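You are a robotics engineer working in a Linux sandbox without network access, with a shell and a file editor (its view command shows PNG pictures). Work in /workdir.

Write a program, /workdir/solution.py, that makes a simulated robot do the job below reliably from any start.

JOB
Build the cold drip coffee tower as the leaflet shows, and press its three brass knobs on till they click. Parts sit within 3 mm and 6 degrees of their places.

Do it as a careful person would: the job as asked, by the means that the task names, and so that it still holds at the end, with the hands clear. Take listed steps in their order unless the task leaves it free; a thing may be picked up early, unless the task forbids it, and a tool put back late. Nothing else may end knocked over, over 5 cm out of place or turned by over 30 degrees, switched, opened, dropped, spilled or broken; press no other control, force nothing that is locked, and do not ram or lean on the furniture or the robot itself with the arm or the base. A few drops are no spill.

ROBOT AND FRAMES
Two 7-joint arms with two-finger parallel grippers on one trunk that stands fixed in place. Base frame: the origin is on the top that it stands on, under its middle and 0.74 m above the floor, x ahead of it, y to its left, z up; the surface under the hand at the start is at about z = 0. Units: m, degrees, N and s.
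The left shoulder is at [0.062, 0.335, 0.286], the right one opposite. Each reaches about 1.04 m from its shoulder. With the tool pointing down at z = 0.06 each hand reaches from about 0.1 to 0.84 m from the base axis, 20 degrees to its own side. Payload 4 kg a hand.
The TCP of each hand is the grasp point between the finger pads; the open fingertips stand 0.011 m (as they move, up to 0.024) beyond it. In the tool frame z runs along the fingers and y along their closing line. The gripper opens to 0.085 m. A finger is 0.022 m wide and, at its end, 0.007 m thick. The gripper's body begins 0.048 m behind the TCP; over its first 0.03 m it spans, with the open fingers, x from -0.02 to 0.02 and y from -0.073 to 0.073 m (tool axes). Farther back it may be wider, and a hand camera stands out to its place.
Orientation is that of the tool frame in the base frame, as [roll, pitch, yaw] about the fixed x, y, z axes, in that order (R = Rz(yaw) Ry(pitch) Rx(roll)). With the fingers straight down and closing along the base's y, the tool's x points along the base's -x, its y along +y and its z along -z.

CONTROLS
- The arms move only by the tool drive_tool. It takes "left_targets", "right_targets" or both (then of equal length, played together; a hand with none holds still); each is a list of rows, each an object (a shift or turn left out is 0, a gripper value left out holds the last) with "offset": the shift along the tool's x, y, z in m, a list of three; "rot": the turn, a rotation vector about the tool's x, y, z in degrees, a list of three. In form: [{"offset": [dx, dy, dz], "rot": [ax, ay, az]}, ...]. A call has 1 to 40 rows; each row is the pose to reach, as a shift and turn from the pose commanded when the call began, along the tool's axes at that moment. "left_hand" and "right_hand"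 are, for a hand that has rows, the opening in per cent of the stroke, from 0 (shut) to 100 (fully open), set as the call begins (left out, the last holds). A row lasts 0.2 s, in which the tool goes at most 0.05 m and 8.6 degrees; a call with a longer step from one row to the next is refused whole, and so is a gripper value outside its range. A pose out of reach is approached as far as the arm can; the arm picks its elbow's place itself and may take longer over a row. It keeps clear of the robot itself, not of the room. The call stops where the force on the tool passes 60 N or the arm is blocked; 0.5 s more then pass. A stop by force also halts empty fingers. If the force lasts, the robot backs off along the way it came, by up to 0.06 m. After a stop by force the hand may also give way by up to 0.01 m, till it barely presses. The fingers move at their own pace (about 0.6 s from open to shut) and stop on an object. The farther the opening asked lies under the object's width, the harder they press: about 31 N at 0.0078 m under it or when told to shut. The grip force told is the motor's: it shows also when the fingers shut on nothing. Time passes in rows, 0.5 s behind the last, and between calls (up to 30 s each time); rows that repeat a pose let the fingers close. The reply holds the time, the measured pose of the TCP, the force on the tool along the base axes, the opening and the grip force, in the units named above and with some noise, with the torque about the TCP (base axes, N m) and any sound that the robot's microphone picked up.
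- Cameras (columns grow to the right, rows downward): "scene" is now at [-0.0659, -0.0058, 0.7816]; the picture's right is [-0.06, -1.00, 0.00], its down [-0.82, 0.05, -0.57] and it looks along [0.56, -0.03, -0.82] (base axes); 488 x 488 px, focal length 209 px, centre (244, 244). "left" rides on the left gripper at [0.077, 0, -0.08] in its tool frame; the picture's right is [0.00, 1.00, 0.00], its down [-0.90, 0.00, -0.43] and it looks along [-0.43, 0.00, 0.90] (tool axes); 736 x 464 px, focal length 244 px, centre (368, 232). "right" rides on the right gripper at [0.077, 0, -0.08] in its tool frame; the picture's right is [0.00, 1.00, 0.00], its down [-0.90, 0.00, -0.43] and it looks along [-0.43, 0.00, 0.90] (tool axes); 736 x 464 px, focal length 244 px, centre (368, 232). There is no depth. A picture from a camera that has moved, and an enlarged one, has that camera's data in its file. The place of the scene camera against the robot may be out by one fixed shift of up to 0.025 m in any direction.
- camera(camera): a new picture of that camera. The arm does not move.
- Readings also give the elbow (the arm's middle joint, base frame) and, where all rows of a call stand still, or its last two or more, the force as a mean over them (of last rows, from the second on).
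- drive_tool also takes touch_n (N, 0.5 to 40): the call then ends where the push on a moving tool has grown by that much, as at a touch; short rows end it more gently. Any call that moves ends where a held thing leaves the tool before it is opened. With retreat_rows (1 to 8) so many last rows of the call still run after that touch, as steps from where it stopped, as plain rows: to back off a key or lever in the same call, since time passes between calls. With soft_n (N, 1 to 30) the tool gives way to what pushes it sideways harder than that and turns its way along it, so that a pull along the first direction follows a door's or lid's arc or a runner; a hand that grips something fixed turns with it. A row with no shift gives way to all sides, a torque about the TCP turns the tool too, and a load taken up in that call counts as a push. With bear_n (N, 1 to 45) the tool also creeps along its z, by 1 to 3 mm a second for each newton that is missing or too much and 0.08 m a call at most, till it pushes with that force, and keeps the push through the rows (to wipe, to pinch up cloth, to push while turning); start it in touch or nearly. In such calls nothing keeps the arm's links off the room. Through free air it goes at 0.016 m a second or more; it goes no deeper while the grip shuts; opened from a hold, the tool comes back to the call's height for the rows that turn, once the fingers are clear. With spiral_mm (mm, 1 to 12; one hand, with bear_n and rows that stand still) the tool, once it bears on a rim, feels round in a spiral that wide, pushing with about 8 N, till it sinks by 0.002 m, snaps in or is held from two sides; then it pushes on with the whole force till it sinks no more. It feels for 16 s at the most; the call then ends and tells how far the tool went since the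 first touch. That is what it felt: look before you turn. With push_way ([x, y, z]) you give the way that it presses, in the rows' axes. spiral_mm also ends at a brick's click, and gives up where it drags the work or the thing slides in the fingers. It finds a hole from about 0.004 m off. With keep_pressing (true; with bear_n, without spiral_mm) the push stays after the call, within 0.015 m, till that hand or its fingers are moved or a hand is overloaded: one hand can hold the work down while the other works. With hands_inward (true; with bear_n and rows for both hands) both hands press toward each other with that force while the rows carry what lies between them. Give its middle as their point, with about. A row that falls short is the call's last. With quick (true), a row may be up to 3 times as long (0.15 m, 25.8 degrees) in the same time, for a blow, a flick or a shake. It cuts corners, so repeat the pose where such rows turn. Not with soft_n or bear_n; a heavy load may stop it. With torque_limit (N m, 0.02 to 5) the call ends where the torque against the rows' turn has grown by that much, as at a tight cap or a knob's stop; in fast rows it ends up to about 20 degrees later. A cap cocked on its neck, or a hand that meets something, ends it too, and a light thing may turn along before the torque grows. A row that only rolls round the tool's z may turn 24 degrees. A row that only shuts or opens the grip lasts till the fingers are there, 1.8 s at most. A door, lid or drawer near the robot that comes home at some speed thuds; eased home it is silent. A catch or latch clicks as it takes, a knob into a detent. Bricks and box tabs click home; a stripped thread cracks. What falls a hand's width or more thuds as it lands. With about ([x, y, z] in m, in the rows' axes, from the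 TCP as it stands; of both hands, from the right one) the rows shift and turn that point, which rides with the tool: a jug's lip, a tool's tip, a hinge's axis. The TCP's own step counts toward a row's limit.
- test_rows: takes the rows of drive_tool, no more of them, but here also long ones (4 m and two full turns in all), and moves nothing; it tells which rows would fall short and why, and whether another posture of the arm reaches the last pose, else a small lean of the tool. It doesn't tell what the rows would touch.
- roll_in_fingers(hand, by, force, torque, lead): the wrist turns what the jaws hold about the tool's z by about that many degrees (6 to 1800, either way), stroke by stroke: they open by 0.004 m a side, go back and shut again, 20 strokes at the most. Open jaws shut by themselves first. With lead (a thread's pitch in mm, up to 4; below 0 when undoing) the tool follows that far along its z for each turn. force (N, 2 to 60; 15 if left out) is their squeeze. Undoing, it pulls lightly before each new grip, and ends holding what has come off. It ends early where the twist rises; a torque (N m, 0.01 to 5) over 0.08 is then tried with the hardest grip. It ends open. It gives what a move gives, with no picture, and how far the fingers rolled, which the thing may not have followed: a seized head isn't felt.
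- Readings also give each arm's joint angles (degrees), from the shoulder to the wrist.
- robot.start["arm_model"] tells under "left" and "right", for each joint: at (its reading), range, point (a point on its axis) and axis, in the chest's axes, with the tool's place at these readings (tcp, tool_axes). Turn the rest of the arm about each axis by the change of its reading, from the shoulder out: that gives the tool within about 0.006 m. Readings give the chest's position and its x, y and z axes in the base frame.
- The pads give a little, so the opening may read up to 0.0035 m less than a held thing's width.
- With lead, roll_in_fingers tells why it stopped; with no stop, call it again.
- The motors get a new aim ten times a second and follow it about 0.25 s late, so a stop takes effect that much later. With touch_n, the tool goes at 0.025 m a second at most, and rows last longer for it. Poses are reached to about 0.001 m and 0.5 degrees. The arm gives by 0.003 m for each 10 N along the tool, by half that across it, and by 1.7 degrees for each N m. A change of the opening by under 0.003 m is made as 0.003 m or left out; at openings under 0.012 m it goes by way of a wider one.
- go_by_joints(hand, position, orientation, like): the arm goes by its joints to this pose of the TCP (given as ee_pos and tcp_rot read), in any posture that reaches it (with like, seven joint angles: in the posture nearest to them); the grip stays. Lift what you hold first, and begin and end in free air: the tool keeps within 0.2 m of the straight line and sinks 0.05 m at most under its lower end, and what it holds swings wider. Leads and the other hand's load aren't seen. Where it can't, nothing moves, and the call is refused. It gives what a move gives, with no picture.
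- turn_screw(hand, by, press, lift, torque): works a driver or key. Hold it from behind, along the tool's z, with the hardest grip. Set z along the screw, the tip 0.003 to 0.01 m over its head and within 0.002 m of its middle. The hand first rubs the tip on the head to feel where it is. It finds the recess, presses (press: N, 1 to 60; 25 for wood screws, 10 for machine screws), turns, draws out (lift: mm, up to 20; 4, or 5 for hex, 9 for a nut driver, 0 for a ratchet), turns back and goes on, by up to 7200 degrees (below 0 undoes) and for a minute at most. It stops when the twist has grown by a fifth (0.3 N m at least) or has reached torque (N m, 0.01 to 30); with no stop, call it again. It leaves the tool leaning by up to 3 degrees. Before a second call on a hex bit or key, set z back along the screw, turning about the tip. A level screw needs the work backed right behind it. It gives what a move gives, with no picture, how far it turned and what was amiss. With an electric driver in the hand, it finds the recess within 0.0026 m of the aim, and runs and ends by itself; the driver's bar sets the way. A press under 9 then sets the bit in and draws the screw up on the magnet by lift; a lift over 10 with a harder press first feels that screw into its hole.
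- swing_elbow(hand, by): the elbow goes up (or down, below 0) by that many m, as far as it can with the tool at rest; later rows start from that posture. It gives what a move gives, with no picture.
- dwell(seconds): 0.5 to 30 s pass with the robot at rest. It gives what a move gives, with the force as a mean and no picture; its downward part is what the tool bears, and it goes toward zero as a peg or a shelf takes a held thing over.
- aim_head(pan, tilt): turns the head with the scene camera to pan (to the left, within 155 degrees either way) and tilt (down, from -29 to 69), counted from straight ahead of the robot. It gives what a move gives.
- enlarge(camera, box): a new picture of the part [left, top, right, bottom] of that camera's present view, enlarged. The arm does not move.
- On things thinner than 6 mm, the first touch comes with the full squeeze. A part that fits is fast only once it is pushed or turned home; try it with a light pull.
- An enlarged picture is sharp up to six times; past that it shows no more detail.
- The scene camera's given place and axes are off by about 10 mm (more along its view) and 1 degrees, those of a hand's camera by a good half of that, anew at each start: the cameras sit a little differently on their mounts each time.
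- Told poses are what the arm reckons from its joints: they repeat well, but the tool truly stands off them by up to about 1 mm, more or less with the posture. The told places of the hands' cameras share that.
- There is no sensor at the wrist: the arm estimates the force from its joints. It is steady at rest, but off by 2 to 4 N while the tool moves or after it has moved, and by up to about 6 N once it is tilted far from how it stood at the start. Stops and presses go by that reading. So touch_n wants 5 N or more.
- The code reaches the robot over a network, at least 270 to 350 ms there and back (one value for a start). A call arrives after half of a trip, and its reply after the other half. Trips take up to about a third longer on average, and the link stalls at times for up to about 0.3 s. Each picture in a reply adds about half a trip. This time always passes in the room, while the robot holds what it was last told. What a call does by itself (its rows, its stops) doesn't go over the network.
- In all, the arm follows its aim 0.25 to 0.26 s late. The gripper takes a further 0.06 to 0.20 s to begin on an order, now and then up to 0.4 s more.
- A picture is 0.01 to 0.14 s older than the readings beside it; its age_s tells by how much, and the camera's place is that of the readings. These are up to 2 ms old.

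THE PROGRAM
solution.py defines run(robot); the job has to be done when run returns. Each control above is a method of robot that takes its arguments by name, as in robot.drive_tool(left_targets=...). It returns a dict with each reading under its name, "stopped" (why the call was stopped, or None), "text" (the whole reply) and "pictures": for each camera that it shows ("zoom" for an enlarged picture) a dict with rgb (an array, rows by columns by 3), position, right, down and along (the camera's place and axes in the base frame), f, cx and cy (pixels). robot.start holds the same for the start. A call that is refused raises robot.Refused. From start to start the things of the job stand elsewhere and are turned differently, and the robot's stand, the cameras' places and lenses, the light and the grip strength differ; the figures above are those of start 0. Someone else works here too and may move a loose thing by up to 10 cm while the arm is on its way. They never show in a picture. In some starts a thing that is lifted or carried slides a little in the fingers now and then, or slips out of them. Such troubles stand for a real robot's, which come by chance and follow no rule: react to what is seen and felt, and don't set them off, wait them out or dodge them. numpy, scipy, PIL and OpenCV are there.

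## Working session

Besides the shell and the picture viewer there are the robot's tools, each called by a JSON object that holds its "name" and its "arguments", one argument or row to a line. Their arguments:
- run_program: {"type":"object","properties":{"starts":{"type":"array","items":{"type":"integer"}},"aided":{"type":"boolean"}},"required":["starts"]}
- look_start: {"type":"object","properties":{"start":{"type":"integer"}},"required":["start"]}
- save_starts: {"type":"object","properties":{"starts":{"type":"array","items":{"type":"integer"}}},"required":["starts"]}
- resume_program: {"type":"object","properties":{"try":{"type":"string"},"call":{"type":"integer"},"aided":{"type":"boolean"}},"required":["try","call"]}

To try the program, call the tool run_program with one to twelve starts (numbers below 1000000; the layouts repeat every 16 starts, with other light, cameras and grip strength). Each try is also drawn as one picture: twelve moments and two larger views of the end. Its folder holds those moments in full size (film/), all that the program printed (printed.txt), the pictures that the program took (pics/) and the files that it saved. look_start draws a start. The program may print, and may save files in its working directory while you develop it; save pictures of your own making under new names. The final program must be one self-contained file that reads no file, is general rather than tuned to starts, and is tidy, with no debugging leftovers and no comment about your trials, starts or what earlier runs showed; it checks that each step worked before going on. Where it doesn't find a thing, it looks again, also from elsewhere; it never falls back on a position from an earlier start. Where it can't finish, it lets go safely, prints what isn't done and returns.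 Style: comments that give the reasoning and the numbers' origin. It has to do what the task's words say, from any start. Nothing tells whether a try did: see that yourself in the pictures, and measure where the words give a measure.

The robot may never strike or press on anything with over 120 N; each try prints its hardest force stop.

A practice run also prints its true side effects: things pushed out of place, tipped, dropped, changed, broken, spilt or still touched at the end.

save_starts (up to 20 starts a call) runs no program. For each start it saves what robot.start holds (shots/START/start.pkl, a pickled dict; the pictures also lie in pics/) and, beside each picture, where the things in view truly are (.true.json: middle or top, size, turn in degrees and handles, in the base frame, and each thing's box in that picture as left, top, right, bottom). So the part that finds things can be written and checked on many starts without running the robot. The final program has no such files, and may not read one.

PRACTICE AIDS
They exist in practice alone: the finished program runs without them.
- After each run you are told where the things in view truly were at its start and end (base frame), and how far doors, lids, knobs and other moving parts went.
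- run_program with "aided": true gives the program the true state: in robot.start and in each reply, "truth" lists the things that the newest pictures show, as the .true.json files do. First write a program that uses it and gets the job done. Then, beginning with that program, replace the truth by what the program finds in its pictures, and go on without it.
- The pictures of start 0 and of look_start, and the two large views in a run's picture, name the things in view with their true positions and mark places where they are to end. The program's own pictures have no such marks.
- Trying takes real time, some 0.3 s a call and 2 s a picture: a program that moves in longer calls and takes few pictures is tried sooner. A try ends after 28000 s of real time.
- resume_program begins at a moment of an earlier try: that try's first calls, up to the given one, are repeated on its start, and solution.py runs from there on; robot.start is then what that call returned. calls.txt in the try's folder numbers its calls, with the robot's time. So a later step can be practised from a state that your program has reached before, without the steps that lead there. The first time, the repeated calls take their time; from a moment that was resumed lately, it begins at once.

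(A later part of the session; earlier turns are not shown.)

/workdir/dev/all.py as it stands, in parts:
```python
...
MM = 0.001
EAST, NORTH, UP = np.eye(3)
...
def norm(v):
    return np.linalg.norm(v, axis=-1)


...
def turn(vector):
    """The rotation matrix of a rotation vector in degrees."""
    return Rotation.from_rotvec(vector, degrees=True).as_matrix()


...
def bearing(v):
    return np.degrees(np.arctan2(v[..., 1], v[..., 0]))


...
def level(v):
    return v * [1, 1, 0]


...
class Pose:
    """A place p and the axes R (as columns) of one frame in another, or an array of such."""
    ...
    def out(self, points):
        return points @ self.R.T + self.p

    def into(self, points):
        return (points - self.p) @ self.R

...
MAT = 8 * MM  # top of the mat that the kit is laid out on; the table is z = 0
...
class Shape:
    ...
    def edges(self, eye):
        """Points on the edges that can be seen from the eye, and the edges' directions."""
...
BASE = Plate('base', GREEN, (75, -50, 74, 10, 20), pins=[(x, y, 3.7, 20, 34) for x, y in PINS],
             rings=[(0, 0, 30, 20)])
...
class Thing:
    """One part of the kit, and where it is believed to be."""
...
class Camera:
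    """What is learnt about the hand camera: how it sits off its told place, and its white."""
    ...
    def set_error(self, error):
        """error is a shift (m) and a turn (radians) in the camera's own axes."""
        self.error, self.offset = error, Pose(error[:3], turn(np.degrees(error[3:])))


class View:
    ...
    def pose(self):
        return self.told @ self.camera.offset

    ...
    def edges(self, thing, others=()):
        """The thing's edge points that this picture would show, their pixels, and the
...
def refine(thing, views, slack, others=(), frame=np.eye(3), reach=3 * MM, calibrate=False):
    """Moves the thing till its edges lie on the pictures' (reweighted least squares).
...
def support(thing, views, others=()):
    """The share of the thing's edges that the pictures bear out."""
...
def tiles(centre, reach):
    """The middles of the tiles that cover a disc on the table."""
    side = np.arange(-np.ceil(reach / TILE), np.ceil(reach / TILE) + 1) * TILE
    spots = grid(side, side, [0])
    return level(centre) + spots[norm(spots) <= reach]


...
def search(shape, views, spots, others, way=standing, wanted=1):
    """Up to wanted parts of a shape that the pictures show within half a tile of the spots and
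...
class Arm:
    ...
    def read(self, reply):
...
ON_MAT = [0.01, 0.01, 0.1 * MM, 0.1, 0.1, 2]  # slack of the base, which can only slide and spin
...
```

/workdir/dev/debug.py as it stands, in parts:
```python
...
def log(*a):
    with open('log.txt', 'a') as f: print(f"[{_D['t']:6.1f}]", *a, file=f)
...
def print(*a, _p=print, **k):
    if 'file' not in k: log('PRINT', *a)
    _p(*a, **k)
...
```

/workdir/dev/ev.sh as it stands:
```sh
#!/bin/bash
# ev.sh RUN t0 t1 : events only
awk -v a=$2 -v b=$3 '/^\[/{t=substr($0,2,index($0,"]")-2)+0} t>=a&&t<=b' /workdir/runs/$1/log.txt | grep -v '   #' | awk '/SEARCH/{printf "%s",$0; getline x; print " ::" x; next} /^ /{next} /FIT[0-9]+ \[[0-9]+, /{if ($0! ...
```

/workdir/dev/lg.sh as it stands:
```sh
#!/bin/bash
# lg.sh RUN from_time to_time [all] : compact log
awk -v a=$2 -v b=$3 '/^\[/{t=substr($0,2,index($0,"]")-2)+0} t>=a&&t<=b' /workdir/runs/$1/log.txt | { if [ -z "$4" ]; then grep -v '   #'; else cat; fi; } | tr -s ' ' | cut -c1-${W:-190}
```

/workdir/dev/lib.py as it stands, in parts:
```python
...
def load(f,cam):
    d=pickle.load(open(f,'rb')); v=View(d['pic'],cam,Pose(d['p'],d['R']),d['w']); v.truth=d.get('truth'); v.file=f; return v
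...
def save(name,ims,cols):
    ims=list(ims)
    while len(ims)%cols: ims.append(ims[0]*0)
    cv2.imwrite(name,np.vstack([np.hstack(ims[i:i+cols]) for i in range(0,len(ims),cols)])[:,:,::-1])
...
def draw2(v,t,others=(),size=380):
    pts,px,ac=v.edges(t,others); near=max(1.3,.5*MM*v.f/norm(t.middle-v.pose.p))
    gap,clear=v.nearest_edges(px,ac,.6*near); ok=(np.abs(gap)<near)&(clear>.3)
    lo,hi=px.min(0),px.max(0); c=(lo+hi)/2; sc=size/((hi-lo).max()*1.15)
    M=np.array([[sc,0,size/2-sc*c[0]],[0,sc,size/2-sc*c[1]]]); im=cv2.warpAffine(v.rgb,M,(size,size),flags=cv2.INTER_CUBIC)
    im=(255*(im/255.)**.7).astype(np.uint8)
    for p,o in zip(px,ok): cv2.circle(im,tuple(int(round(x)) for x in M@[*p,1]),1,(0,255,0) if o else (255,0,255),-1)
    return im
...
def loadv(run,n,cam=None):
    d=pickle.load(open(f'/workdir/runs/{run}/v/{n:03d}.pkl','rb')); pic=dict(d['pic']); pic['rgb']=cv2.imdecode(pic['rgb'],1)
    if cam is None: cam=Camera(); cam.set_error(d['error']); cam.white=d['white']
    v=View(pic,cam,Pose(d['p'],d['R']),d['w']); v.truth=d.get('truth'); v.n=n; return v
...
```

View /workdir/pics/sf.png

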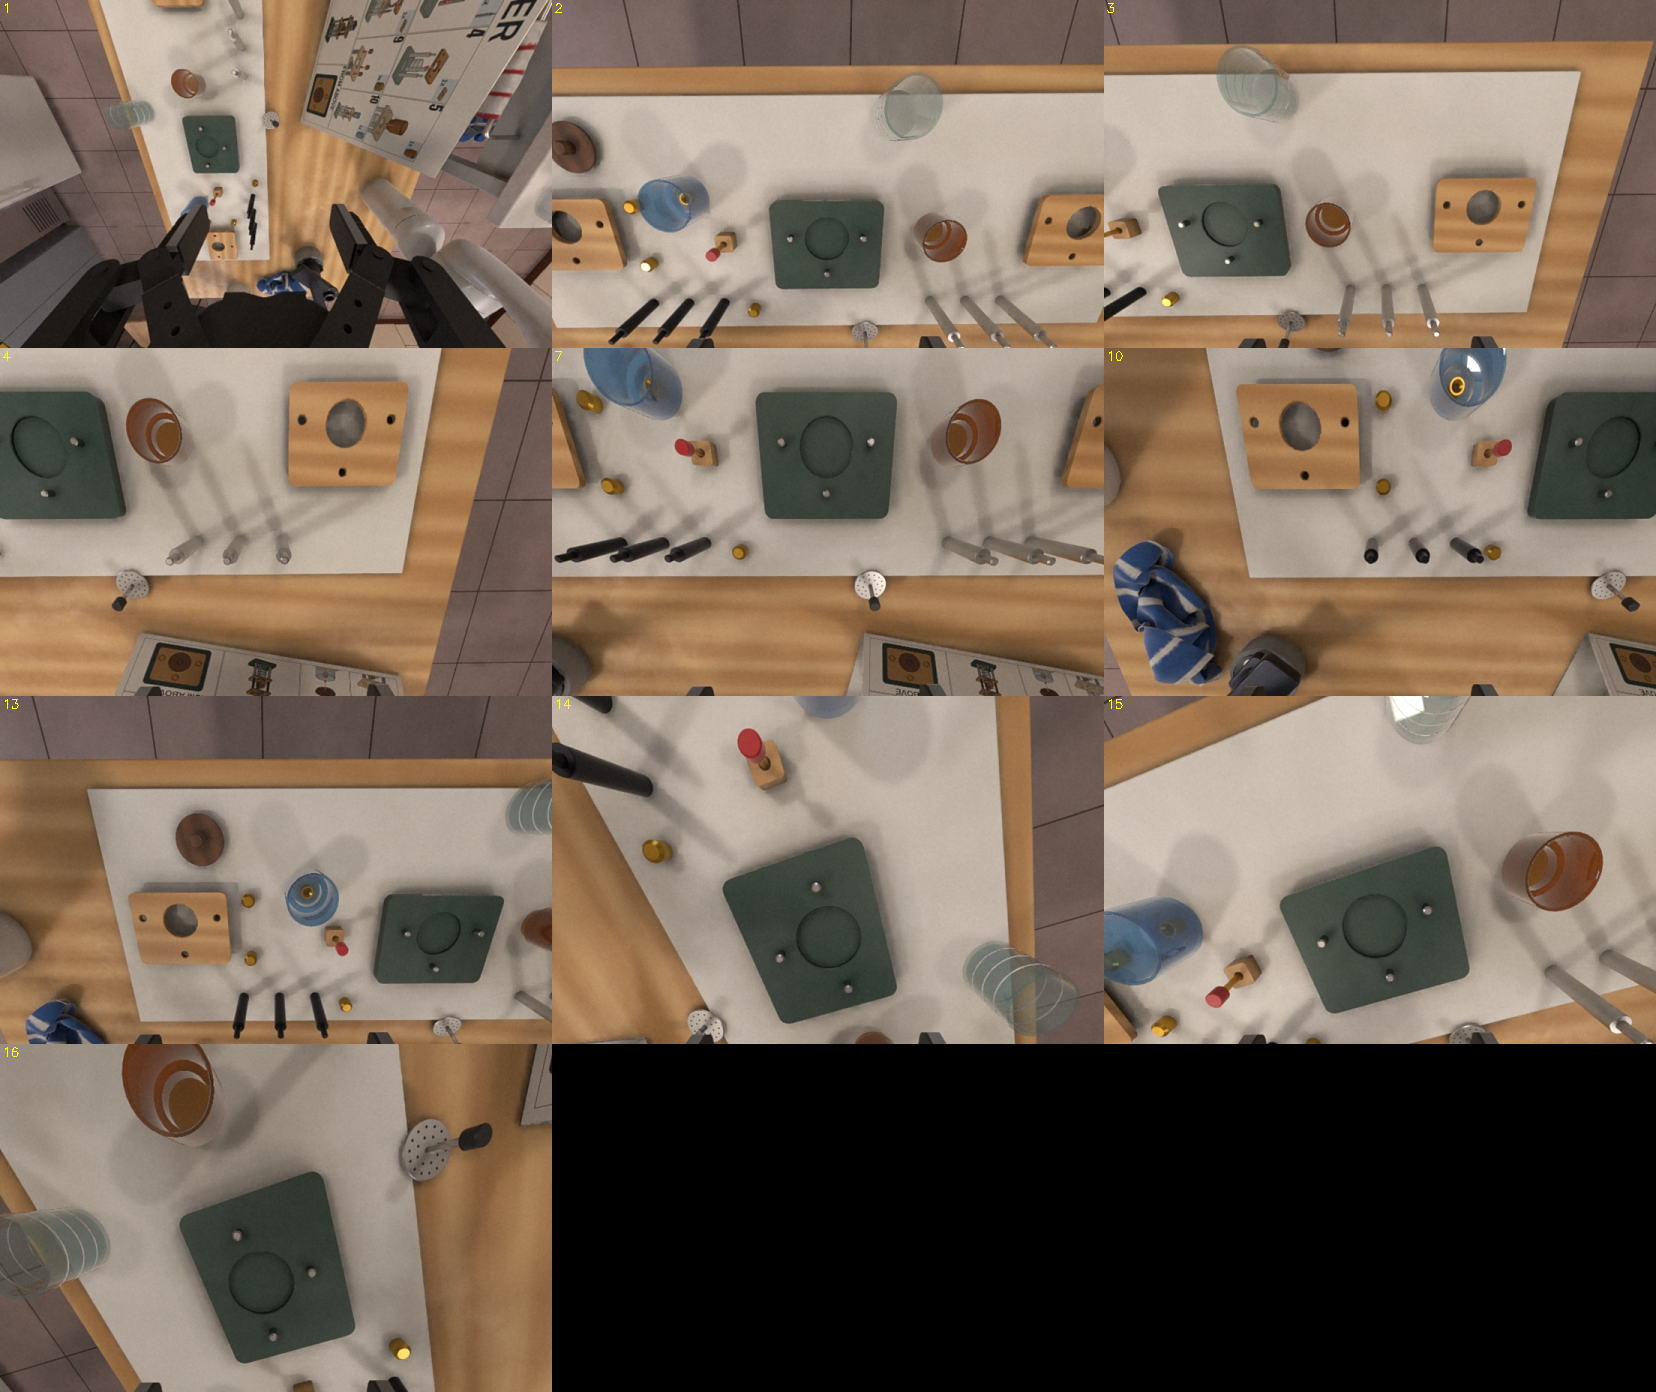

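```bash
cd /workdir/dev; cat t30.py | head -30; cat > t37.py <<'E'
from lib import *
run='019_start87'; cam=Camera(); cam.white=loadv(run,16).camera.white
V=[loadv(run,n,cam) for n in (2,3,4,7,10,13,14,15,16)]; v1=loadv(run,1,cam)
base=search(BASE,[v1],tiles(np.array([.5,-.1,0]),.1),[])[0][1]
middle, heading = level(base.middle), bearing(base.pose.R[:, 0]); print(heading)
for guess,spin in [((0,0,0),0),((0,0,0),180),((.015,0,0),0)]:
    cam.set_error(np.r_[guess, 0, 0, 0]); R = turn(UP * (heading + spin))
    base.pose = Pose(middle - R @ level(BASE.middle) + UP * MAT, R)
    for reach in 24, 12, 4, 2: refine(base, V, ON_MAT, reach=reach * MM, calibrate=True)
    print(base.pose.p*1e3,cam.error*1e3,[(len(v.edges(base)[0]),round(float(support(base,[v])),2)) for v in V])
    if spin==0 and not any(guess): save('/workdir/pics/sf.png',[draw2(v,base,size=420) for v in V],3)
E
OMP_NUM_THREADS=1 python t37.py
```

```text
from lib import *
import re
def data(run):
    cam=Camera(); V=[loadv(run,n,cam) for n in (2,3,4,7,10,13)]; C=[loadv(run,n,cam) for n in (14,15,16)]; cam.balance(V)
    m=re.search(r'SEARCH base.*\n.*base \[(.*?)\]',open(f'/workdir/runs/{run}/log.txt').read()); mid=np.array(m[1].split(),float)*MM
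    R=turn(UP*135); return cam,V,C,Thing(BASE,Pose(level(mid-R@BASE.middle)+UP*MAT,R))
if __name__=='__main__':
  for reaches in (8,),(16,8),(24,16,8):
    cam,V,C,b=data(sys.argv[1])
    for r in reaches: refine(b,V,ON_MAT,reach=r*MM,calibrate=True)
    print(reaches,b.pose.p*1e3,cam.error[:3]*1e3,np.degrees(cam.error[3:]),[round(support(b,[v]),2) for v in V+C])
    for r in 8,4,2: refine(b,V+C,ON_MAT,reach=r*MM,calibrate=True)
    print('   ',b.pose.p*1e3,cam.error[:3]*1e3,np.degrees(cam.error[3:]),[round(support(b,[v]),2) for v in V+C])
134.7602920045135
[ 508.89 -101.08    7.96] [  3.92   1.7  -11.73   0.93   6.23   7.86] [(283, 0.88), (310, 0.8), (213, 0.74), (227, 0.92), (217, 0.32), (310, 0.75), (267, 0.93), (280, 0.79), (267, 0.9)]
[ 491.93 -118.07    8.  ] [  3.68   1.27 -11.78  -0.11   7.05   7.97] [(277, 0.58), (310, 0.61), (214, 0.5), (231, 0.62), (228, 0.29), (310, 0.46), (267, 0.64), (274, 0.53), (267, 0.64)]
[ 508.89 -101.08    7.96] [  3.92   1.7  -11.73   0.93   6.23   7.86] [(283, 0.88), (310, 0.8), (213, 0.74), (227, 0.92), (217, 0.32), (310, 0.75), (267, 0.93), (280, 0.79), (267, 0.9)]
```

View /workdir/pics/sf.png

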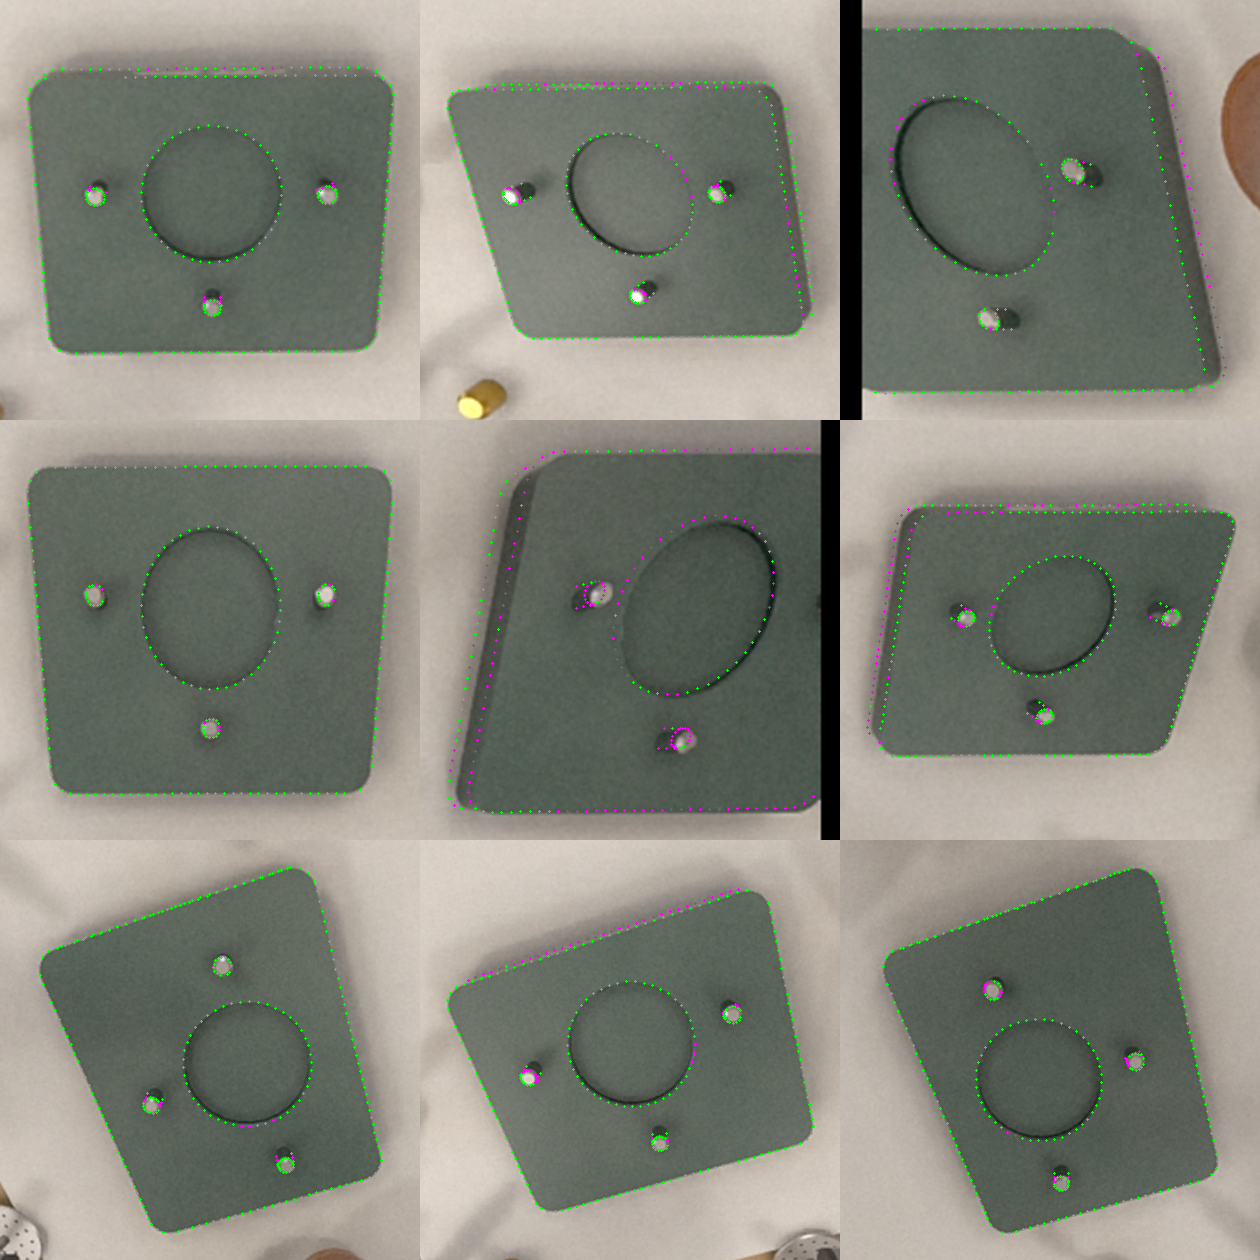

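```bash
cd /workdir/dev; cat > t38.py <<'E'
from lib import *
import re
for run in sorted(r.split('/')[-1] for r in glob.glob(f'/workdir/runs/{sys.argv[1]}_*')):
    m=re.search(r'CAL.*?\] \[.*?\] \[.*?\] \[(.*?)\] ([-\d.]+)',open(f'/workdir/runs/{run}/log.txt').read())
    if not m: continue
    cam=loadv(run,20).camera; V=[loadv(run,n,cam) for n in (2,3,4,7,10,13,14,15,16)]
    b=Thing(BASE,Pose(np.array(m[1].split(),float)*MM,turn(UP*float(m[2])))); out=[]
    for v in V:
        t=Thing(BASE,b.pose); refine(t,[v],[.01,.01,1e-4,.1,.1,.1],reach=.004); d=b.pose.into(t.pose.p)*1e3
        out.append(f'{support(b,[v]):.2f}({d[0]:4.1f},{d[1]:4.1f})')
    print(run[-2:],*out,(cam.error[:3]*1e3).round(),flush=True)
E
OMP_NUM_THREADS=1 python t38.py 018 > /tmp/a & OMP_NUM_THREADS=1 python t38.py 019 > /tmp/b; wait; cat /tmp/a; echo; cat /tmp/b
```

```text
65 0.82( 0.3, 0.0) 0.84( 0.0, 0.0) 0.82( 0.3, 0.0) 0.86(-0.1, 0.1) 0.85(-0.2, 0.0) 0.86(-0.2,-0.1) 0.84( 0.1, 0.0) 0.91(-0.1, 0.1) 0.84( 0.0,-0.0) [-7. 11.  3.]
68 0.88( 0.2,-0.3) 0.82( 0.1, 0.1) 0.80( 0.7,-0.1) 0.87( 0.2, 0.3) 0.79(-0.4, 0.0) 0.85(-0.6, 0.0) 0.90( 0.1, 0.0) 0.90(-0.2, 0.1) 0.90( 0.0,-0.1) [-1.  5. -6.]
74 0.85( 0.0,-0.2) 0.84( 0.4, 0.1) 0.79( 0.1,-0.1) 0.94( 0.1, 0.2) 0.76(-0.6,-0.1) 0.88(-0.4,-0.1) 0.83( 0.0,-0.1) 0.80( 0.1, 0.2) 0.93(-0.0,-0.0) [ 2. -6. -5.]
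75 0.84( 0.1,-0.4) 0.81( 0.4,-0.1) 0.77( 0.5,-0.1) 0.92(-0.1, 0.3) 0.76(-0.6,-0.0) 0.89(-0.5,-0.2) 0.85(-0.2, 0.0) 0.77( 0.1,-0.2) 0.90(-0.0, 0.1) [ 3. -3. -5.]
76 0.85( 0.2,-0.2) 0.79( 0.6, 0.2) 0.80( 0.2,-0.1) 0.90(-0.2, 0.2) 0.77(-0.3,-0.1) 0.84(-0.4,-0.0) 0.92(-0.1, 0.0) 0.91( 0.1,-0.1) 0.89( 0.1, 0.0) [-1.  5.  4.]
77 0.90( 0.1,-0.2) 0.90( 0.2,-0.1) 0.90(-0.2, 0.0) 0.91(-0.1, 0.0) 0.88(-0.1,-0.1) 0.93( 0.0,-0.2) 0.81( 0.1, 0.1) 0.86(-0.1, 0.0) 0.92( 0.1,-0.1) [  4.  -5. -16.]
78 0.88(-0.1,-0.2) 0.85( 0.0,-0.1) 0.89(-0.3,-0.1) 0.92( 0.1, 0.0) 0.87( 0.0,-0.1) 0.92( 0.1,-0.0) 0.88( 0.2,-0.0) 0.83(-0.2, 0.1) 0.94( 0.0,-0.2) [ 2.  3. -6.]
79 0.87(-0.0,-0.3) 0.81(-0.0, 0.1) 0.77( 0.3, 0.0) 0.90(-0.1,-0.1) 0.90(-0.1, 0.1) 0.91(-0.1,-0.2) 0.88( 0.1,-0.1) 0.83( 0.0, 0.1) 0.88(-0.0,-0.1) [5. 3. 3.]
80 0.84( 0.2, 0.1) 0.84(-0.0,-0.2) 0.72( 0.6, 0.0) 0.87( 0.1, 0.0) 0.81(-0.2, 0.0) 0.89(-0.3,-0.0) 0.82(-0.1,-0.1) 0.81( 0.2, 0.1) 0.91(-0.0, 0.1) [ 1. -5. -3.]
81 0.82( 0.2,-0.1) 0.83(-0.0, 0.2) 0.85(-0.2, 0.0) 0.89( 0.1,-0.4) 0.87( 0.2, 0.2) 0.85(-0.3,-0.0) 0.82(-0.1, 0.2) 0.79(-0.2,-0.1) 0.87( 0.1, 0.1) [-2. -4.  3.]

68 0.89(-0.1,-0.4) 0.83( 0.1, 0.2) 0.77( 0.6,-0.1) 0.86( 0.3, 0.0) 0.82(-0.3, 0.2) 0.89(-0.6,-0.0) 0.91(-0.0,-0.1) 0.85( 0.2, 0.1) 0.90(-0.1, 0.0) [-1.  4. -6.]
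74 0.85( 0.1,-0.1) 0.84( 0.1, 0.2) 0.82( 0.2,-0.3) 0.96( 0.2, 0.2) 0.75(-0.6,-0.1) 0.86(-0.4,-0.0) 0.82(-0.1,-0.1) 0.80(-0.0, 0.0) 0.92(-0.1,-0.0) [ 2. -6. -5.]
75 0.86( 0.0,-0.2) 0.79( 0.4, 0.2) 0.79( 0.4,-0.1) 0.94( 0.0, 0.0) 0.76(-0.7,-0.0) 0.92(-0.2,-0.2) 0.90(-0.0,-0.0) 0.78( 0.0,-0.1) 0.91( 0.0,-0.0) [ 3. -3. -5.]
81 0.83(-0.2,-0.3) 0.87( 0.1, 0.0) 0.84(-0.4, 0.1) 0.94(-0.1,-0.3) 0.81(-0.0, 0.1) 0.86( 0.1,-0.1) 0.89(-0.1, 0.0) 0.80( 0.1,-0.1) 0.90( 0.0, 0.1) [-2. -4.  3.]
82 0.89(-0.1,-0.1) 0.82( 0.2,-0.1) 0.77( 0.4,-0.0) 0.92( 0.5,-0.2) 0.84( 0.1, 0.2) 0.85(-0.7,-0.1) 0.92( 0.0, 0.1) 0.80(-0.1, 0.0) 0.92( 0.1,-0.0) [ 3. -2. -7.]
83 0.87( 0.1,-0.2) 0.87( 0.0,-0.1) 0.88( 0.1, 0.0) 0.95( 0.0,-0.0) 0.84(-0.0, 0.0) 0.89(-0.1,-0.1) 0.81(-0.1, 0.0) 0.82( 0.2,-0.1) 0.91( 0.0, 0.1) [ 1. -3. -9.]
84 0.86(-0.1,-0.0) 0.85(-0.0, 0.1) 0.72( 0.6,-0.4) 0.83(-0.0, 0.3) 0.80(-0.5,-0.2) 0.92( 0.0, 0.1) 0.87(-0.1,-0.0) 0.88( 0.1,-0.1) 0.90(-0.1, 0.1) [-6. -2. -1.]
85 0.85(-0.1,-0.1) 0.83( 0.1,-0.2) 0.81( 0.2,-0.0) 0.90( 0.4, 0.1) 0.78(-0.4,-0.0) 0.87(-0.3, 0.0) 0.80(-0.0, 0.0) 0.81(-0.2, 0.0) 0.92( 0.0,-0.1) [-0. -7. -8.]
86 0.87( 0.0,-0.3) 0.85( 0.3, 0.1) 0.88( 0.0,-0.2) 0.88( 0.0, 0.1) 0.75(-0.3,-0.3) 0.89(-0.2, 0.2) 0.87(-0.0,-0.1) 0.79( 0.1, 0.1) 0.90(-0.0, 0.0) [ 2. -1. 10.]
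```

```bash
cd /workdir/dev; cat > t39.py <<'E'
import glob,pickle,sys,numpy as np
np.set_printoptions(precision=2,suppress=True,linewidth=200)
for run in sorted(glob.glob('/workdir/runs/01[89]_*')):
    D=[pickle.load(open(f,'rb')) for f in sorted(glob.glob(run+'/v/[0-9]*.pkl'))]
    L=np.array([(np.array(d['pic']['position'])-d['p'])@d['R'] for d in D]); e=np.linalg.norm(L-np.median(L,0),axis=1)*1e3
    A=np.array([np.array(d['pic']['along'])@d['R'] for d in D]); a=np.degrees(np.linalg.norm(A-np.median(A,0),axis=1))
    k=np.argsort(-e)[:4]; print(run[-11:],len(D),f'med {np.median(e):.2f}',[(int(i)+1,round(float(e[i]),1),round(float(a[i]),2),D[i]['pic'].get('age_s')) for i in k])
E
python t39.py
```

```text
018_start65 120 med 0.37 [(70, 1.7, 0.18, 0.029), (55, 1.2, 0.07, 0.042), (90, 1.1, 0.05, 0.037), (118, 1.1, 0.09, 0.018)]
018_start68 127 med 0.37 [(28, 0.9, 0.13, 0.02), (112, 0.8, 0.06, 0.027), (17, 0.8, 0.11, 0.027), (102, 0.8, 0.06, 0.045)]
018_start74 146 med 0.33 [(63, 1.3, 0.08, 0.046), (64, 1.0, 0.07, 0.025), (35, 1.0, 0.03, 0.032), (22, 0.8, 0.11, 0.048)]
018_start75 247 med 0.34 [(71, 1.1, 0.02, 0.029), (35, 1.1, 0.08, 0.047), (88, 1.0, 0.16, 0.052), (73, 1.0, 0.02, 0.048)]
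018_start76 105 med 0.42 [(32, 1.0, 0.03, 0.041), (77, 0.9, 0.14, 0.028), (27, 0.9, 0.09, 0.022), (81, 0.9, 0.11, 0.025)]
018_start77 115 med 0.37 [(91, 1.0, 0.11, 0.025), (96, 0.9, 0.26, 0.027), (95, 0.9, 0.13, 0.048), (68, 0.8, 0.14, 0.025)]
018_start78 111 med 0.36 [(49, 1.1, 0.11, 0.033), (27, 1.0, 0.06, 0.021), (9, 1.0, 0.13, 0.028), (29, 0.8, 0.03, 0.032)]
018_start79 140 med 0.38 [(82, 1.3, 0.15, 0.034), (85, 1.2, 0.08, 0.026), (47, 1.1, 0.21, 0.027), (54, 1.0, 0.1, 0.016)]
018_start80 102 med 0.37 [(92, 0.9, 0.06, 0.028), (29, 0.8, 0.08, 0.019), (28, 0.8, 0.02, 0.026), (91, 0.8, 0.09, 0.022)]
018_start81 147 med 0.36 [(118, 1.0, 0.1, 0.05), (147, 0.9, 0.03, 0.043), (19, 0.9, 0.01, 0.036), (123, 0.8, 0.1, 0.038)]
019_start68 143 med 0.43 [(91, 1.5, 0.33, 0.04), (90, 1.3, 0.11, 0.024), (89, 1.3, 0.11, 0.025), (52, 1.2, 0.1, 0.02)]
019_start74 157 med 0.50 [(99, 2.1, 0.62, 0.015), (114, 1.4, 0.09, 0.044), (107, 1.2, 0.29, 0.03), (63, 1.2, 0.18, 0.016)]
019_start75 98 med 0.47 [(37, 1.4, 0.19, 0.023), (40, 1.3, 0.09, 0.021), (33, 1.2, 0.07, 0.042), (97, 1.1, 0.28, 0.052)]
019_start81 216 med 0.56 [(108, 1.6, 0.04, 0.038), (188, 1.5, 0.08, 0.033), (97, 1.3, 0.06, 0.027), (75, 1.3, 0.09, 0.045)]
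019_start82 320 med 0.49 [(88, 2.1, 0.3, 0.048), (177, 1.6, 0.09, 0.037), (309, 1.5, 0.1, 0.043), (118, 1.4, 0.09, 0.028)]
019_start83 103 med 0.49 [(14, 1.4, 0.26, 0.097), (52, 1.3, 0.08, 0.099), (55, 1.3, 0.29, 0.11), (83, 1.2, 0.37, 0.123)]
019_start84 182 med 0.44 [(36, 1.9, 0.2, 0.037), (4, 1.7, 0.15, 0.046), (5, 1.7, 0.16, 0.044), (3, 1.6, 0.21, 0.049)]
019_start85 134 med 0.52 [(115, 1.5, 0.11, 0.031), (89, 1.4, 0.2, 0.034), (121, 1.4, 0.08, 0.036), (81, 1.4, 0.07, 0.043)]
019_start86 95 med 0.42 [(50, 1.3, 0.25, 0.076), (76, 1.3, 0.15, 0.086), (13, 1.2, 0.1, 0.078), (93, 1.2, 0.1, 0.074)]
019_start87 16 med 0.56 [(11, 1.2, 0.23, 0.106), (10, 1.1, 0.21, 0.126), (2, 1.1, 0.16, 0.125), (9, 0.7, 0.04, 0.134)]
```

```bash
cd /workdir; grep "FAULT\|PRINT" runs/019_start84/log.txt | cut -c1-120; W=200 dev/lg.sh 019_start84 640 1010 | grep -A3 "SEARCH knob" | cut -c1-130 | head -50; W=215 dev/ev.sh 019_start81 400 800 | head -60
```

```text
[   0.0] FAULTS /workdir/runs/019_start84 84 {4: 0.33, 11: 0.7, 13: 0.57, 15: 0.33} set() set()
[ 116.1] PRINT beaker: it slipped out of the fingers
[ 344.9] FAULT drop shelf 57 [ 693.9 -307.9   77.5]
[ 350.1] PRINT shelf: it slipped out of the fingers
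[ 646.2] FAULT drop knob 73 [314.2  28.1  86.9]
[ 651.2] PRINT knob: it slipped out of the fingers
[ 863.1] FAULT drop knob 74 [ 101.6 -104.5   57.4]
[ 867.9] PRINT knob: it slipped out of the fingers
[ 944.5] PRINT knob: none is to be seen where the hand can take it
[1041.8] PRINT knob: none is to be seen where the hand can take it
[1246.0] PRINT knob: none is to be seen where the hand can take it
[1346.2] PRINT knob: none is to be seen where the hand can take it
[1493.5] PRINT knob: none is to be seen where the hand can take it
[1685.5] PRINT knob: none is to be seen where the hand can take it
[1772.2] PRINT knob: none is to be seen where the hand can take it
[1772.2] PRINT Stopped: the knob could not be fitted. Not fitted: knob, bowl, needle, lid
[ 669.6] SEARCH knob [65, 66, 67] 1.7s 
 0.12 knob [466.3 -46.1 149. ] tilt 112.0 err [ 88.3 67.9 131. ] true tilt 0
[ 697.2] FIT59 [68, 69, 70, 71, 72, 73] 0.84 moved [ 0.1 0.1 -0.5] bowl [427.3 85. 45.6] tilt 0.2 err [ 0.3 0. -0.4] true tilt 0
[ 697.2] FIT60 [68, 69, 70, 71, 72, 73] 0.85 moved [ 0.1 -0.2 0.1] lid [449.4 190.3 22.2] tilt 0.8 err [0.4 0.3 0.2] true tilt 0
--
[ 697.2] SEARCH knob [68, 69, 70, 71, 72, 73] 12.0s 
 0.60 knob [ 87.5 -116.2 9.7] tilt 17.6 err [1.5 1.8 0.7] true tilt 90 
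 0.53 knob [ 100.2 -116.5 21. ] tilt 130.6 err [14.2 1.5 12. ] true tilt 90 
 0.38 knob [534.6 -63.9 239.5] tilt 81.7 err [156.6 50.1 221.5] true tilt 0
[ 727.9] SEARCH knob [74, 75, 76] 7.4s 
 0.81 knob [ 85.7 -117.8 9.7] tilt 90.3 err [-0.3 0.2 0.7] true tilt 90
[ 727.9] FIT64 [74, 75, 76] 0.79 moved [-14.5 -1.4 -11.4] knob [ 85.7 -117.9 9.6] tilt 89.8 err [-0.3 0.1 0.6] true tilt 90
[ 727.9] ===== knob 12
--
[ 889.6] SEARCH knob [84, 85, 86] 2.3s 
 0.54 knob [112.9 -89.5 13.3] tilt 81.1 err [-0.1 0.5 4.3] true tilt 90
[ 914.6] FIT74 [87, 88, 89, 90, 91, 92] 0.87 moved [-0. -0.2 0.5] bowl [427.3 84.8 46.1] tilt 0.2 err [ 0.3 -0.2 0.1] true tilt 0
[ 914.6] FIT75 [87, 88, 89, 90, 91, 92] 0.85 moved [-0.1 -0.2 0.6] lid [449.4 190.1 22.8] tilt 1.0 err [0.4 0.1 0.8] true tilt 0
--
[ 914.6] SEARCH knob [87, 88, 89, 90, 91, 92] 13.3s 
 0.69 knob [114.7 -90.1 10.3] tilt 15.8 err [ 1.7 -0.1 1.3] true tilt 90 
 0.48 knob [ 539.5 -114.7 150.2] tilt 78.3 err [ 61.5 -52.7 -91.8] true tilt 0 
 0.39 knob [542.1 -90.2 151.3] tilt 81.4 err [ 64.1 -28.2 -90.7] true tilt 0
[ 944.5] SEARCH knob [93, 94, 95] 5.2s 
 0.90 knob [549.8 -88.5 38. ] tilt 109.2 err [ 71.8 -26.5 -204. ] true tilt 0
[ 944.5] FIT77 [93, 94, 95] 0.90 moved [ 10.3 26.3 -112.2] knob [549.8 -88.5 38. ] tilt 109.3 err [ 71.8 -26.5 -204. ] true tilt 0
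[ 944.5] ===== knob 14
--
[ 977.0] SEARCH knob [96, 97, 98] 7.3s 
 0.81 knob [457.7 -17.2 12.2] tilt 90.8 err [ -20.3 44.8 -229.8] true tilt 0 
 0.81 knob [469.3 -28.9 146.9] tilt 93.3 err [ -8.7 33.1 -95.1] true tilt 0 
 0.66 knob [479.4 -82.2 149.2] tilt 92.9 err [ 1.4 -20.2 -92.8] true tilt 0
[1002.7] SEARCH knob [99, 100, 101] 0.0s
[1002.7] FIT79 [99, 100, 101] 0.30 moved [0. 0. 0.] knob [457.7 -17.2 12.2] tilt 90.8 err [ -20.3 44.8 -229.8] true tilt 0
[ 403.2] LOWER True [-0.4 0.6 0. ]
[ 406.0] FIT31 [44] 0.84 moved [-1.1 0.7 -1.5] sieve [437.7 -26.2 168.5] tilt 0.6 err [-0.3 -0.2 -1.5] true tilt 0
[ 406.0] PLAN short post [251.1 11.2 61.1] tilt 0.4 err [0.1 0.2 0.1] true tilt 0 cost 0.09 hold 0.0 w 16 pitch 0 HOME take tilt 0 head -90 leave tilt 0 head -145 2.8s
[ 414.2] FIT32 [45] 0.91 moved [ 0.3 -0.5 -0.6] short post [251.4 10.7 60.5] tilt 0.2 err [ 0.4 -0.3 -0.5] true tilt 0
[ 425.8] FIT33 [46] 0.68 moved [-1.3 -1. 0.1] short post [404.8 -60.2 226. ] tilt 0.7 err [-1.2 -1.2 -1. ] true tilt 0
[ 425.8] FIT34 [46] 0.83 moved [ 0.6 -0.2 0.6] shelf [430.8 -35.6 133.6] tilt 0.0 err [0.8 0.4 0.6] true tilt 0
[ 430.9] LOWER True [-0.2 0.3 -0.1]
[ 434.4] FIT35 [47] 0.85 moved [-0.2 0.1 -0.9] short post [406.6 -59.6 190.1] tilt 0.2 err [-0.4 0.4 -0.9] true tilt 0
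[ 434.4] PLAN short post [211.9 50.2 60.8] tilt 0.4 err [-0.1 0.2 -0.2] true tilt 0 cost 0.12 hold 0.0 w 16 pitch 0 HOME take tilt 0 head -90 leave tilt 0 head -135 1.4s
[ 440.7] FIT36 [48] 0.92 moved [ 0.3 -0.7 -0.5] short post [212.2 49.5 60.4] tilt 0.2 err [ 0.2 -0.5 -0.6] true tilt 0
[ 456.3] FAULT drop short post 62 [253.3 17.5 131.6]
[ 461.1] PRINT short post: it slipped out of the fingers
[ 480.9] SEARCH short post [49, 50, 51] 20.3s :: 0.75 short post [224.6 -6.2 15.3] tilt 90.0 err [-0.4 0.8 -0.7] true tilt 90 
[ 521.2] SEARCH short post [52, 53, 54] 13.1s :: 0.62 short post [224.9 -6.1 16.2] tilt 90.2 err [-0.1 0.9 0.2] true tilt 90
[ 558.4] SEARCH short post [55, 56, 57] 64.1s :: 0.44 short post [400.9 -95.2 191.1] tilt 38.0 err [ -6.1 -35.2 0.1] true tilt 0
[ 558.4] FIT44 [55, 56, 57] 0.42 moved [0. 0. 0.] short post [387.1 -65.2 61.4] tilt 3.7 err [ -19.9 -5.2 -129.6] true tilt 0
[ 608.4] SEARCH short post [58, 59, 60] 38.0s :: 0.45 short post [385.9 11.8 56.7] tilt 173.2 err [ -21.1 71.8 -134.3] true tilt 0
[ 608.4] FIT45 [58, 59, 60] 0.45 moved [0. 0. 0.] short post [371.9 7.1 139.3] tilt 89.8 err [-35.1 67.1 -51.7] true tilt 0
[ 662.7] SEARCH short post [61, 62, 63, 64, 65, 66] 82.0s :: 0.75 short post [224.6 -6.4 15.2] tilt 90.4 err [-0.4 0.6 -0.8] true tilt 90 
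[ 710.1] SEARCH short post [67, 68, 69] 13.0s :: 0.69 short post [224.8 -6.2 16.3] tilt 90.2 err [-0.2 0.8 0.3] true tilt 90
[ 710.1] PLAN short post [173.4 89.2 61.6] tilt 0.7 err [0.4 1.2 0.6] true tilt 0 cost 0.12 hold 0.0 w 16 pitch 0 HOME take tilt 1 head -110 leave tilt 0 head -135 5.1s
[ 736.9] FIT55 [70] 0.88 moved [-0.3 -0.5 -0.7] short post [173.1 88.7 60.9] tilt 0.1 err [ 0.1 0.7 -0.1] true tilt 0
[ 748.8] FIT56 [71] 0.73 moved [-1. -0.6 -0.6] short post [406.3 9.6 224.4] tilt 0.7 err [-0.7 -0.4 -0.6] true tilt 0
[ 748.8] FIT57 [71] 0.84 moved [-0.4 0.2 0.4] shelf [430.4 -35.5 133.4] tilt 0.2 err [0.4 0.5 0.4] true tilt 0
[ 754.1] LOWER True [ 0.3 0.7 -0.4]
[ 757.6] FIT58 [72] 0.85 moved [-0.4 -1.3 -0.9] short post [407.2 8.4 190.1] tilt 0.3 err [ 0.2 -0.6 -0.9] true tilt 0
[ 757.6] PLAN short post [224.8 -6.2 16.3] tilt 90.2 err [-0.2 0.8 0.3] true tilt 90 cost 20.16 hold 1.5 w 16 pitch 90 HOME take tilt 0 head -91 leave tilt 90 head 105 5.0s
[ 768.9] FIT59 [73] 0.92 moved [ 0. -0.3 -1.2] short post [224.8 -6.5 15.1] tilt 89.1 err [-0.2 0.5 -0.9] true tilt 90
[ 792.1] FIT60 [74] 0.80 moved [-0.4 1. 1.6] short post [475.2 -56.7 227. ] tilt 1.5 err [-0.8 2.3 1. ] true tilt 1
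[ 792.1] FIT61 [74] 0.71 moved [ 0.2 -1.3 0.7] shelf [430.6 -36.8 133.7] tilt 0.0 err [0.6 0.2 0.7] true tilt 0
[ 796.5] LOWER False [-0.1 0.4 16.9]
[ 798.8] FIT62 [75] 0.79 moved [-0.5 0.9 -0.3] short post [475.8 -58.8 225.7] tilt 0.5 err [-0.2 2.2 1.7] true tilt 2
[ 798.8] FIT63 [75] 0.72 moved [-0.1 -0. 0.6] shelf [430.5 -36.8 133.6] tilt 0.1 err [0.5 0.2 0.6] true tilt 0
```

```bash
cd /workdir; W=150 dev/lg.sh 019_start81 790 1700 | grep "LOWER\|PLAN\|PRINT" | cut -c1-200 | awk '/LOWER/{printf "%s | ", substr($0,index($0,"LOWER")+6); next}{print ""; print}' | cut -c1-330;  W=240 dev/lg.sh 019_start81 757 812 all
```

```text
False [-0.1 0.4 16.9] | False [-0.1 1. 16.4] | False [-0.8 0.2 16.8] | False [-0.4 0.1 16.7] | False [-0.1 -0. 16.4] | False [ 0.2 -0.1 16.1] | False [ 0.3 -0.1 16.5] | False [ 0.3 0. 16.3] | False [ 0.5 0.4 16.7] | 
[ 850.8] PRINT short post: it would not go into its place
True [ 1.1 0.4 -0.1] | 
[ 912.5] PLAN short post [357.9 252.2 15.8] tilt 90.0 err [-1.1 0.2 -0.2] true tilt 90 cost 17.13 hold 3.0 w 16 pitch 75 HOME take tilt 15 head -42 le
False [-0.9 0.2 15.6] | False [ 0.2 -0.2 16.1] | False [ 0.3 0.6 15.8] | False [ 0.1 0.9 16. ] | False [ 0.2 -0.3 15.7] | False [-0.1 -0.5 15.6] | False [ 1.1 0.1 15.6] | False [ 0.3 -0.2 15.9] | False [-0.2 0.1 15.6] | 
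[1002.7] PRINT short post: it would not go into its place
True [ 0.2 0.9 -0.1] | 
[1065.2] PLAN short post [357.9 252.2 15.8] tilt 90.0 err [-0.1 0.2 -0.2] true tilt 90 cost 17.13 hold 3.0 w 16 pitch 75 HOME take tilt 15 head -42 le
False [ 0.1 1. 15.9] | False [-0.2 -0.2 15.6] | False [ 0.3 -0.8 15.3] | False [ 0.5 0. 15.9] | False [ 0.3 -0.2 15.5] | False [-0.2 -0.1 15.5] | False [-0. 0.5 15.4] | False [ 0.1 0. 15.3] | False [ 0.5 0.7 15.3] | 
[1154.9] PRINT short post: it would not go into its place
True [ 0.1 0.7 -0.1] | 
[1219.1] PLAN short post [357.9 252.2 15.8] tilt 90.0 err [-0.1 0.2 -0.2] true tilt 90 cost 17.13 hold 3.0 w 16 pitch 75 HOME take tilt 15 head -42 le
False [ 0.2 0.7 15.8] | False [-0.1 -0.3 15.8] | False [ 0.7 0.3 15.7] | False [ 0.6 0.4 16.3] | False [ 0.2 1. 15.6] | False [-0.9 0.2 15.9] | False [-0.5 1.1 15.7] | False [-0.1 0. 15.6] | False [-0.5 -0.2 15.8] | 
[1308.5] PRINT short post: it would not go into its place
True [0.5 0.8 0.1] | 
[1372.4] PLAN short post [357.9 252.2 15.8] tilt 90.0 err [-1.1 0.2 -0.2] true tilt 90 cost 17.13 hold 3.0 w 16 pitch 75 HOME take tilt 15 head -42 le
False [ 0.5 0.7 15.8] | False [-0.6 0.3 15.7] | False [ 0.6 -0.1 16. ] | False [ 0.3 0.4 15.5] | False [-0.2 1. 15.6] | False [ 0.4 0.3 15.4] | False [ 0.3 0.4 15.7] | False [-0.7 0.3 15.6] | False [ 0.2 -0.2 15.3] | 
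[1462.1] PRINT short post: it would not go into its place
True [ 0.1 0.7 -0.1] | 
[1525.3] PLAN short post [357.9 252.2 15.8] tilt 90.0 err [-0.1 0.2 -0.2] true tilt 90 cost 17.13 hold 3.0 w 16 pitch 75 HOME take tilt 15 head -42 le
False [ 0.8 -0. 15.9] | False [ 0.2 0.3 16.1] | False [ 0.7 0.5 15.5] | False [-0.3 -0.5 15.8] | False [ 0.2 -0.4 15.8] | False [ 0.8 -0.5 15.3] | False [ 0.7 0.7 16. ] | False [-0.1 -0.1 15.3] | False [ 0.1 -0.5 15.9] | 
[1617.6] PRINT short post: it would not go into its place
True [-0.3 0.4 0. ] | 
[1680.6] PLAN short post [357.9 252.2 15.8] tilt 90.0 err [ 0.9 0.2 -0.2] true tilt 90 cost 17.13 hold 3.0 w 16 pitch 75 HOME take tilt 15 head -42 le
[ 757.6] #251 drive 6 {} -> [409. 11.2 298.5] F [1.3, -0.1, -0.6] w 25.7 q [ 20 31 -41 74 20 83 -15] ez 0.65 
[ 757.6] FIT58 [72] 0.85 moved [-0.4 -1.3 -0.9] short post [407.2 8.4 190.1] tilt 0.3 err [ 0.2 -0.6 -0.9] true tilt 0
[ 757.6] ===== short post 10
[ 757.6] PLAN short post [224.8 -6.2 16.3] tilt 90.2 err [-0.2 0.8 0.3] true tilt 90 cost 20.16 hold 1.5 w 16 pitch 90 HOME take tilt 0 head -91 leave tilt 90 head 105 5.0s
[ 766.0] #253 drive 9 {} -> [224.4 -20.3 162. ] F [0.0, -1.1, 0.4] w 25.7 q [ 23 26 -53 115 27 52 -1] ez 0.67 
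[ 767.3] #254 drive 2 {'right_hand': 29.4} -> [224.3 -20.4 161.8] F [-0.1, -1.3, 0.4] w 25.7 q [ 23 26 -53 115 27 51 -1] ez 0.67 
[ 768.9] #255 drive 4 {} -> [224.4 -18.5 78.8] F [-0.5, 0.0, 0.0] w 25.2 q [ 32 35 -42 122 38 37 -11] ez 0.63 
[ 768.9] FIT59 [73] 0.92 moved [ 0. -0.3 -1.2] short post [224.8 -6.5 15.1] tilt 89.1 err [-0.2 0.5 -0.9] true tilt 90
[ 772.9] #257 drive 13 {'touch_n': 8} -> [225.2 -19. 33.6] F [1.1, 0.6, -0.4] w 25.7 q [ 37 40 -35 123 46 32 -18] ez 0.61 
[ 774.6] #258 drive 2 {'right_hand': 0.0} -> [225.3 -19. 33.7] F [1.3, 0.7, -0.3] w 15.6 q [ 37 40 -35 123 46 32 -18] ez 0.61 
[ 776.7] #259 drive 6 {} -> [245.7 -24.5 67.6] F [1.0, -0.6, -0.9] w 15.6 q [ 25 35 -39 125 38 27 -17] ez 0.63 
[ 778.7] #260 drive 6 {} -> [288.1 -32.3 157.2] F [-0.3, -0.6, 0.2] w 15.6 q [ -9 30 -62 123 16 31 -9] ez 0.65 
[ 781.1] #261 swing 0 {'by': 0.0} -> [287.7 -31.8 156.5] F [0.2, -1.2, -0.3] w 15.6 q [ 14 19 -28 123 -19 32 25] ez 0.68 
[ 783.1] #262 drive 6 {} -> [328.6 -42.4 282.4] F [0.2, -1.5, 0.3] w 15.6 q [ -4 11 -27 112 -37 58 20] ez 0.7 
[ 785.1] #263 drive 6 {} -> [370.2 -51.7 296.6] F [0.5, -2.7, 0.7] w 15.6 q [-11 20 -23 110 -49 66 12] ez 0.68 
[ 787.2] #264 drive 6 {} -> [411.1 -59.8 301. ] F [1.0, -2.7, 1.3] w 15.6 q [-14 31 -20 106 -56 75 -4] ez 0.65 
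[ 789.3] #265 drive 6 {} -> [453.2 -69.7 283.7] F [1.4, -2.9, 1.2] w 15.6 q [-16 45 -18 100 -62 83 -20] ez 0.58 
[ 790.9] #266 drive 4 {} -> [480.8 -76.1 269.8] F [0.0, -4.6, -0.6] w 15.6 q [-16 55 -17 94 -65 90 -34] ez 0.53 
[ 792.1] #267 drive 2 {} -> [480.4 -75.5 238.4] F [1.7, -4.1, -0.8] w 15.6 q [-15 59 -16 94 -64 89 -31] ez 0.51 
[ 792.1] FIT60 [74] 0.80 moved [-0.4 1. 1.6] short post [475.2 -56.7 227. ] tilt 1.5 err [-0.8 2.3 1. ] true tilt 1
[ 792.1] FIT61 [74] 0.71 moved [ 0.2 -1.3 0.7] shelf [430.6 -36.8 133.7] tilt 0.0 err [0.6 0.2 0.7] true tilt 0
[ 794.8] #269 drive 6 {'touch_n': 8} -> [481.2 -77.4 222.1] F [1.4, -4.3, 0.0] w 15.6 q [-15 60 -16 94 -64 88 -30] ez 0.5 
[ 796.5] #270 drive 8 {'touch_n': 8} -> [481.1 -77.3 219.7] F [1.1, -4.9, 2.1] w 15.6 q [-15 60 -16 94 -64 88 -30] ez 0.5 TOUCH row 5
[ 796.5] LOWER False [-0.1 0.4 16.9]
[ 797.8] #271 drive 2 {} -> [480.8 -77.4 238.5] F [0.7, -3.8, -0.9] w 15.6 q [-15 58 -16 94 -64 88 -32] ez 0.51 
[ 798.8] #272 drive 1 {} -> [481.4 -78.2 237.8] F [0.6, -3.7, 0.0] w 15.6 q [-15 58 -16 94 -64 88 -32] ez 0.51 
[ 798.8] FIT62 [75] 0.79 moved [-0.5 0.9 -0.3] short post [475.8 -58.8 225.7] tilt 0.5 err [-0.2 2.2 1.7] true tilt 2
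[ 798.8] FIT63 [75] 0.72 moved [-0.1 -0. 0.6] shelf [430.5 -36.8 133.6] tilt 0.1 err [0.5 0.2 0.6] true tilt 0
[ 801.2] #274 drive 5 {'touch_n': 8} -> [481.6 -78.8 222.3] F [1.2, -4.1, 0.9] w 15.6 q [-15 60 -15 93 -63 88 -31] ez 0.5 
[ 803.0] #275 drive 8 {'touch_n': 8} -> [481.4 -77.5 219.7] F [1.0, -3.8, 1.9] w 15.6 q [-15 60 -16 94 -63 88 -31] ez 0.5 TOUCH row 5
[ 803.0] LOWER False [-0.1 1. 16.4]
[ 804.2] #276 drive 2 {} -> [481.4 -77.8 238. ] F [1.0, -3.7, 1.4] w 15.6 q [-15 58 -16 94 -64 88 -32] ez 0.51 
[ 805.2] #277 drive 1 {} -> [481.7 -78.7 237.5] F [1.5, -3.4, 1.1] w 15.6 q [-15 58 -16 94 -64 88 -32] ez 0.51 
[ 805.2] FIT64 [76] 0.81 moved [-0.5 0. -0.1] short post [475.5 -59.4 225.2] tilt 0.7 err [-1.5 2.6 1.2] true tilt 2
[ 805.2] FIT65 [76] 0.73 moved [-0.4 -0.1 0.5] shelf [430.1 -36.9 133.5] tilt 0.1 err [0.1 0.1 0.5] true tilt 0
[ 807.9] #279 drive 5 {'touch_n': 8} -> [481.7 -78.6 222.3] F [1.6, -5.0, 1.1] w 15.6 q [-15 59 -15 94 -63 88 -31] ez 0.5 
[ 809.7] #280 drive 8 {'touch_n': 8} -> [480.7 -78.3 220.3] F [1.5, -4.6, 1.8] w 15.6 q [-15 59 -15 94 -63 87 -31] ez 0.5 TOUCH row 5
[ 809.7] LOWER False [-0.8 0.2 16.8]
[ 810.9] #281 drive 2 {} -> [481. -78.2 238.2] F [1.6, -3.8, 0.0] w 15.6 q [-15 57 -16 94 -63 88 -33] ez 0.52 
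[ 811.9] #282 drive 1 {} -> [482.2 -79.3 238.6] F [1.4, -4.3, 0.0] w 15.6 q [-15 57 -16 94 -64 88 -33] ez 0.52 
[ 811.9] FIT66 [77] 0.81 moved [ 0.1 0.1 -0.1] short post [476.2 -60. 226. ] tilt 0.3 err [-0.8 3. 1. ] true tilt 3
[ 811.9] FIT67 [77] 0.74 moved [-0. -0.2 0.6] shelf [430. -37.1 133.6] tilt 0.1 err [ 0. -0.1 0.6] true tilt 0
```

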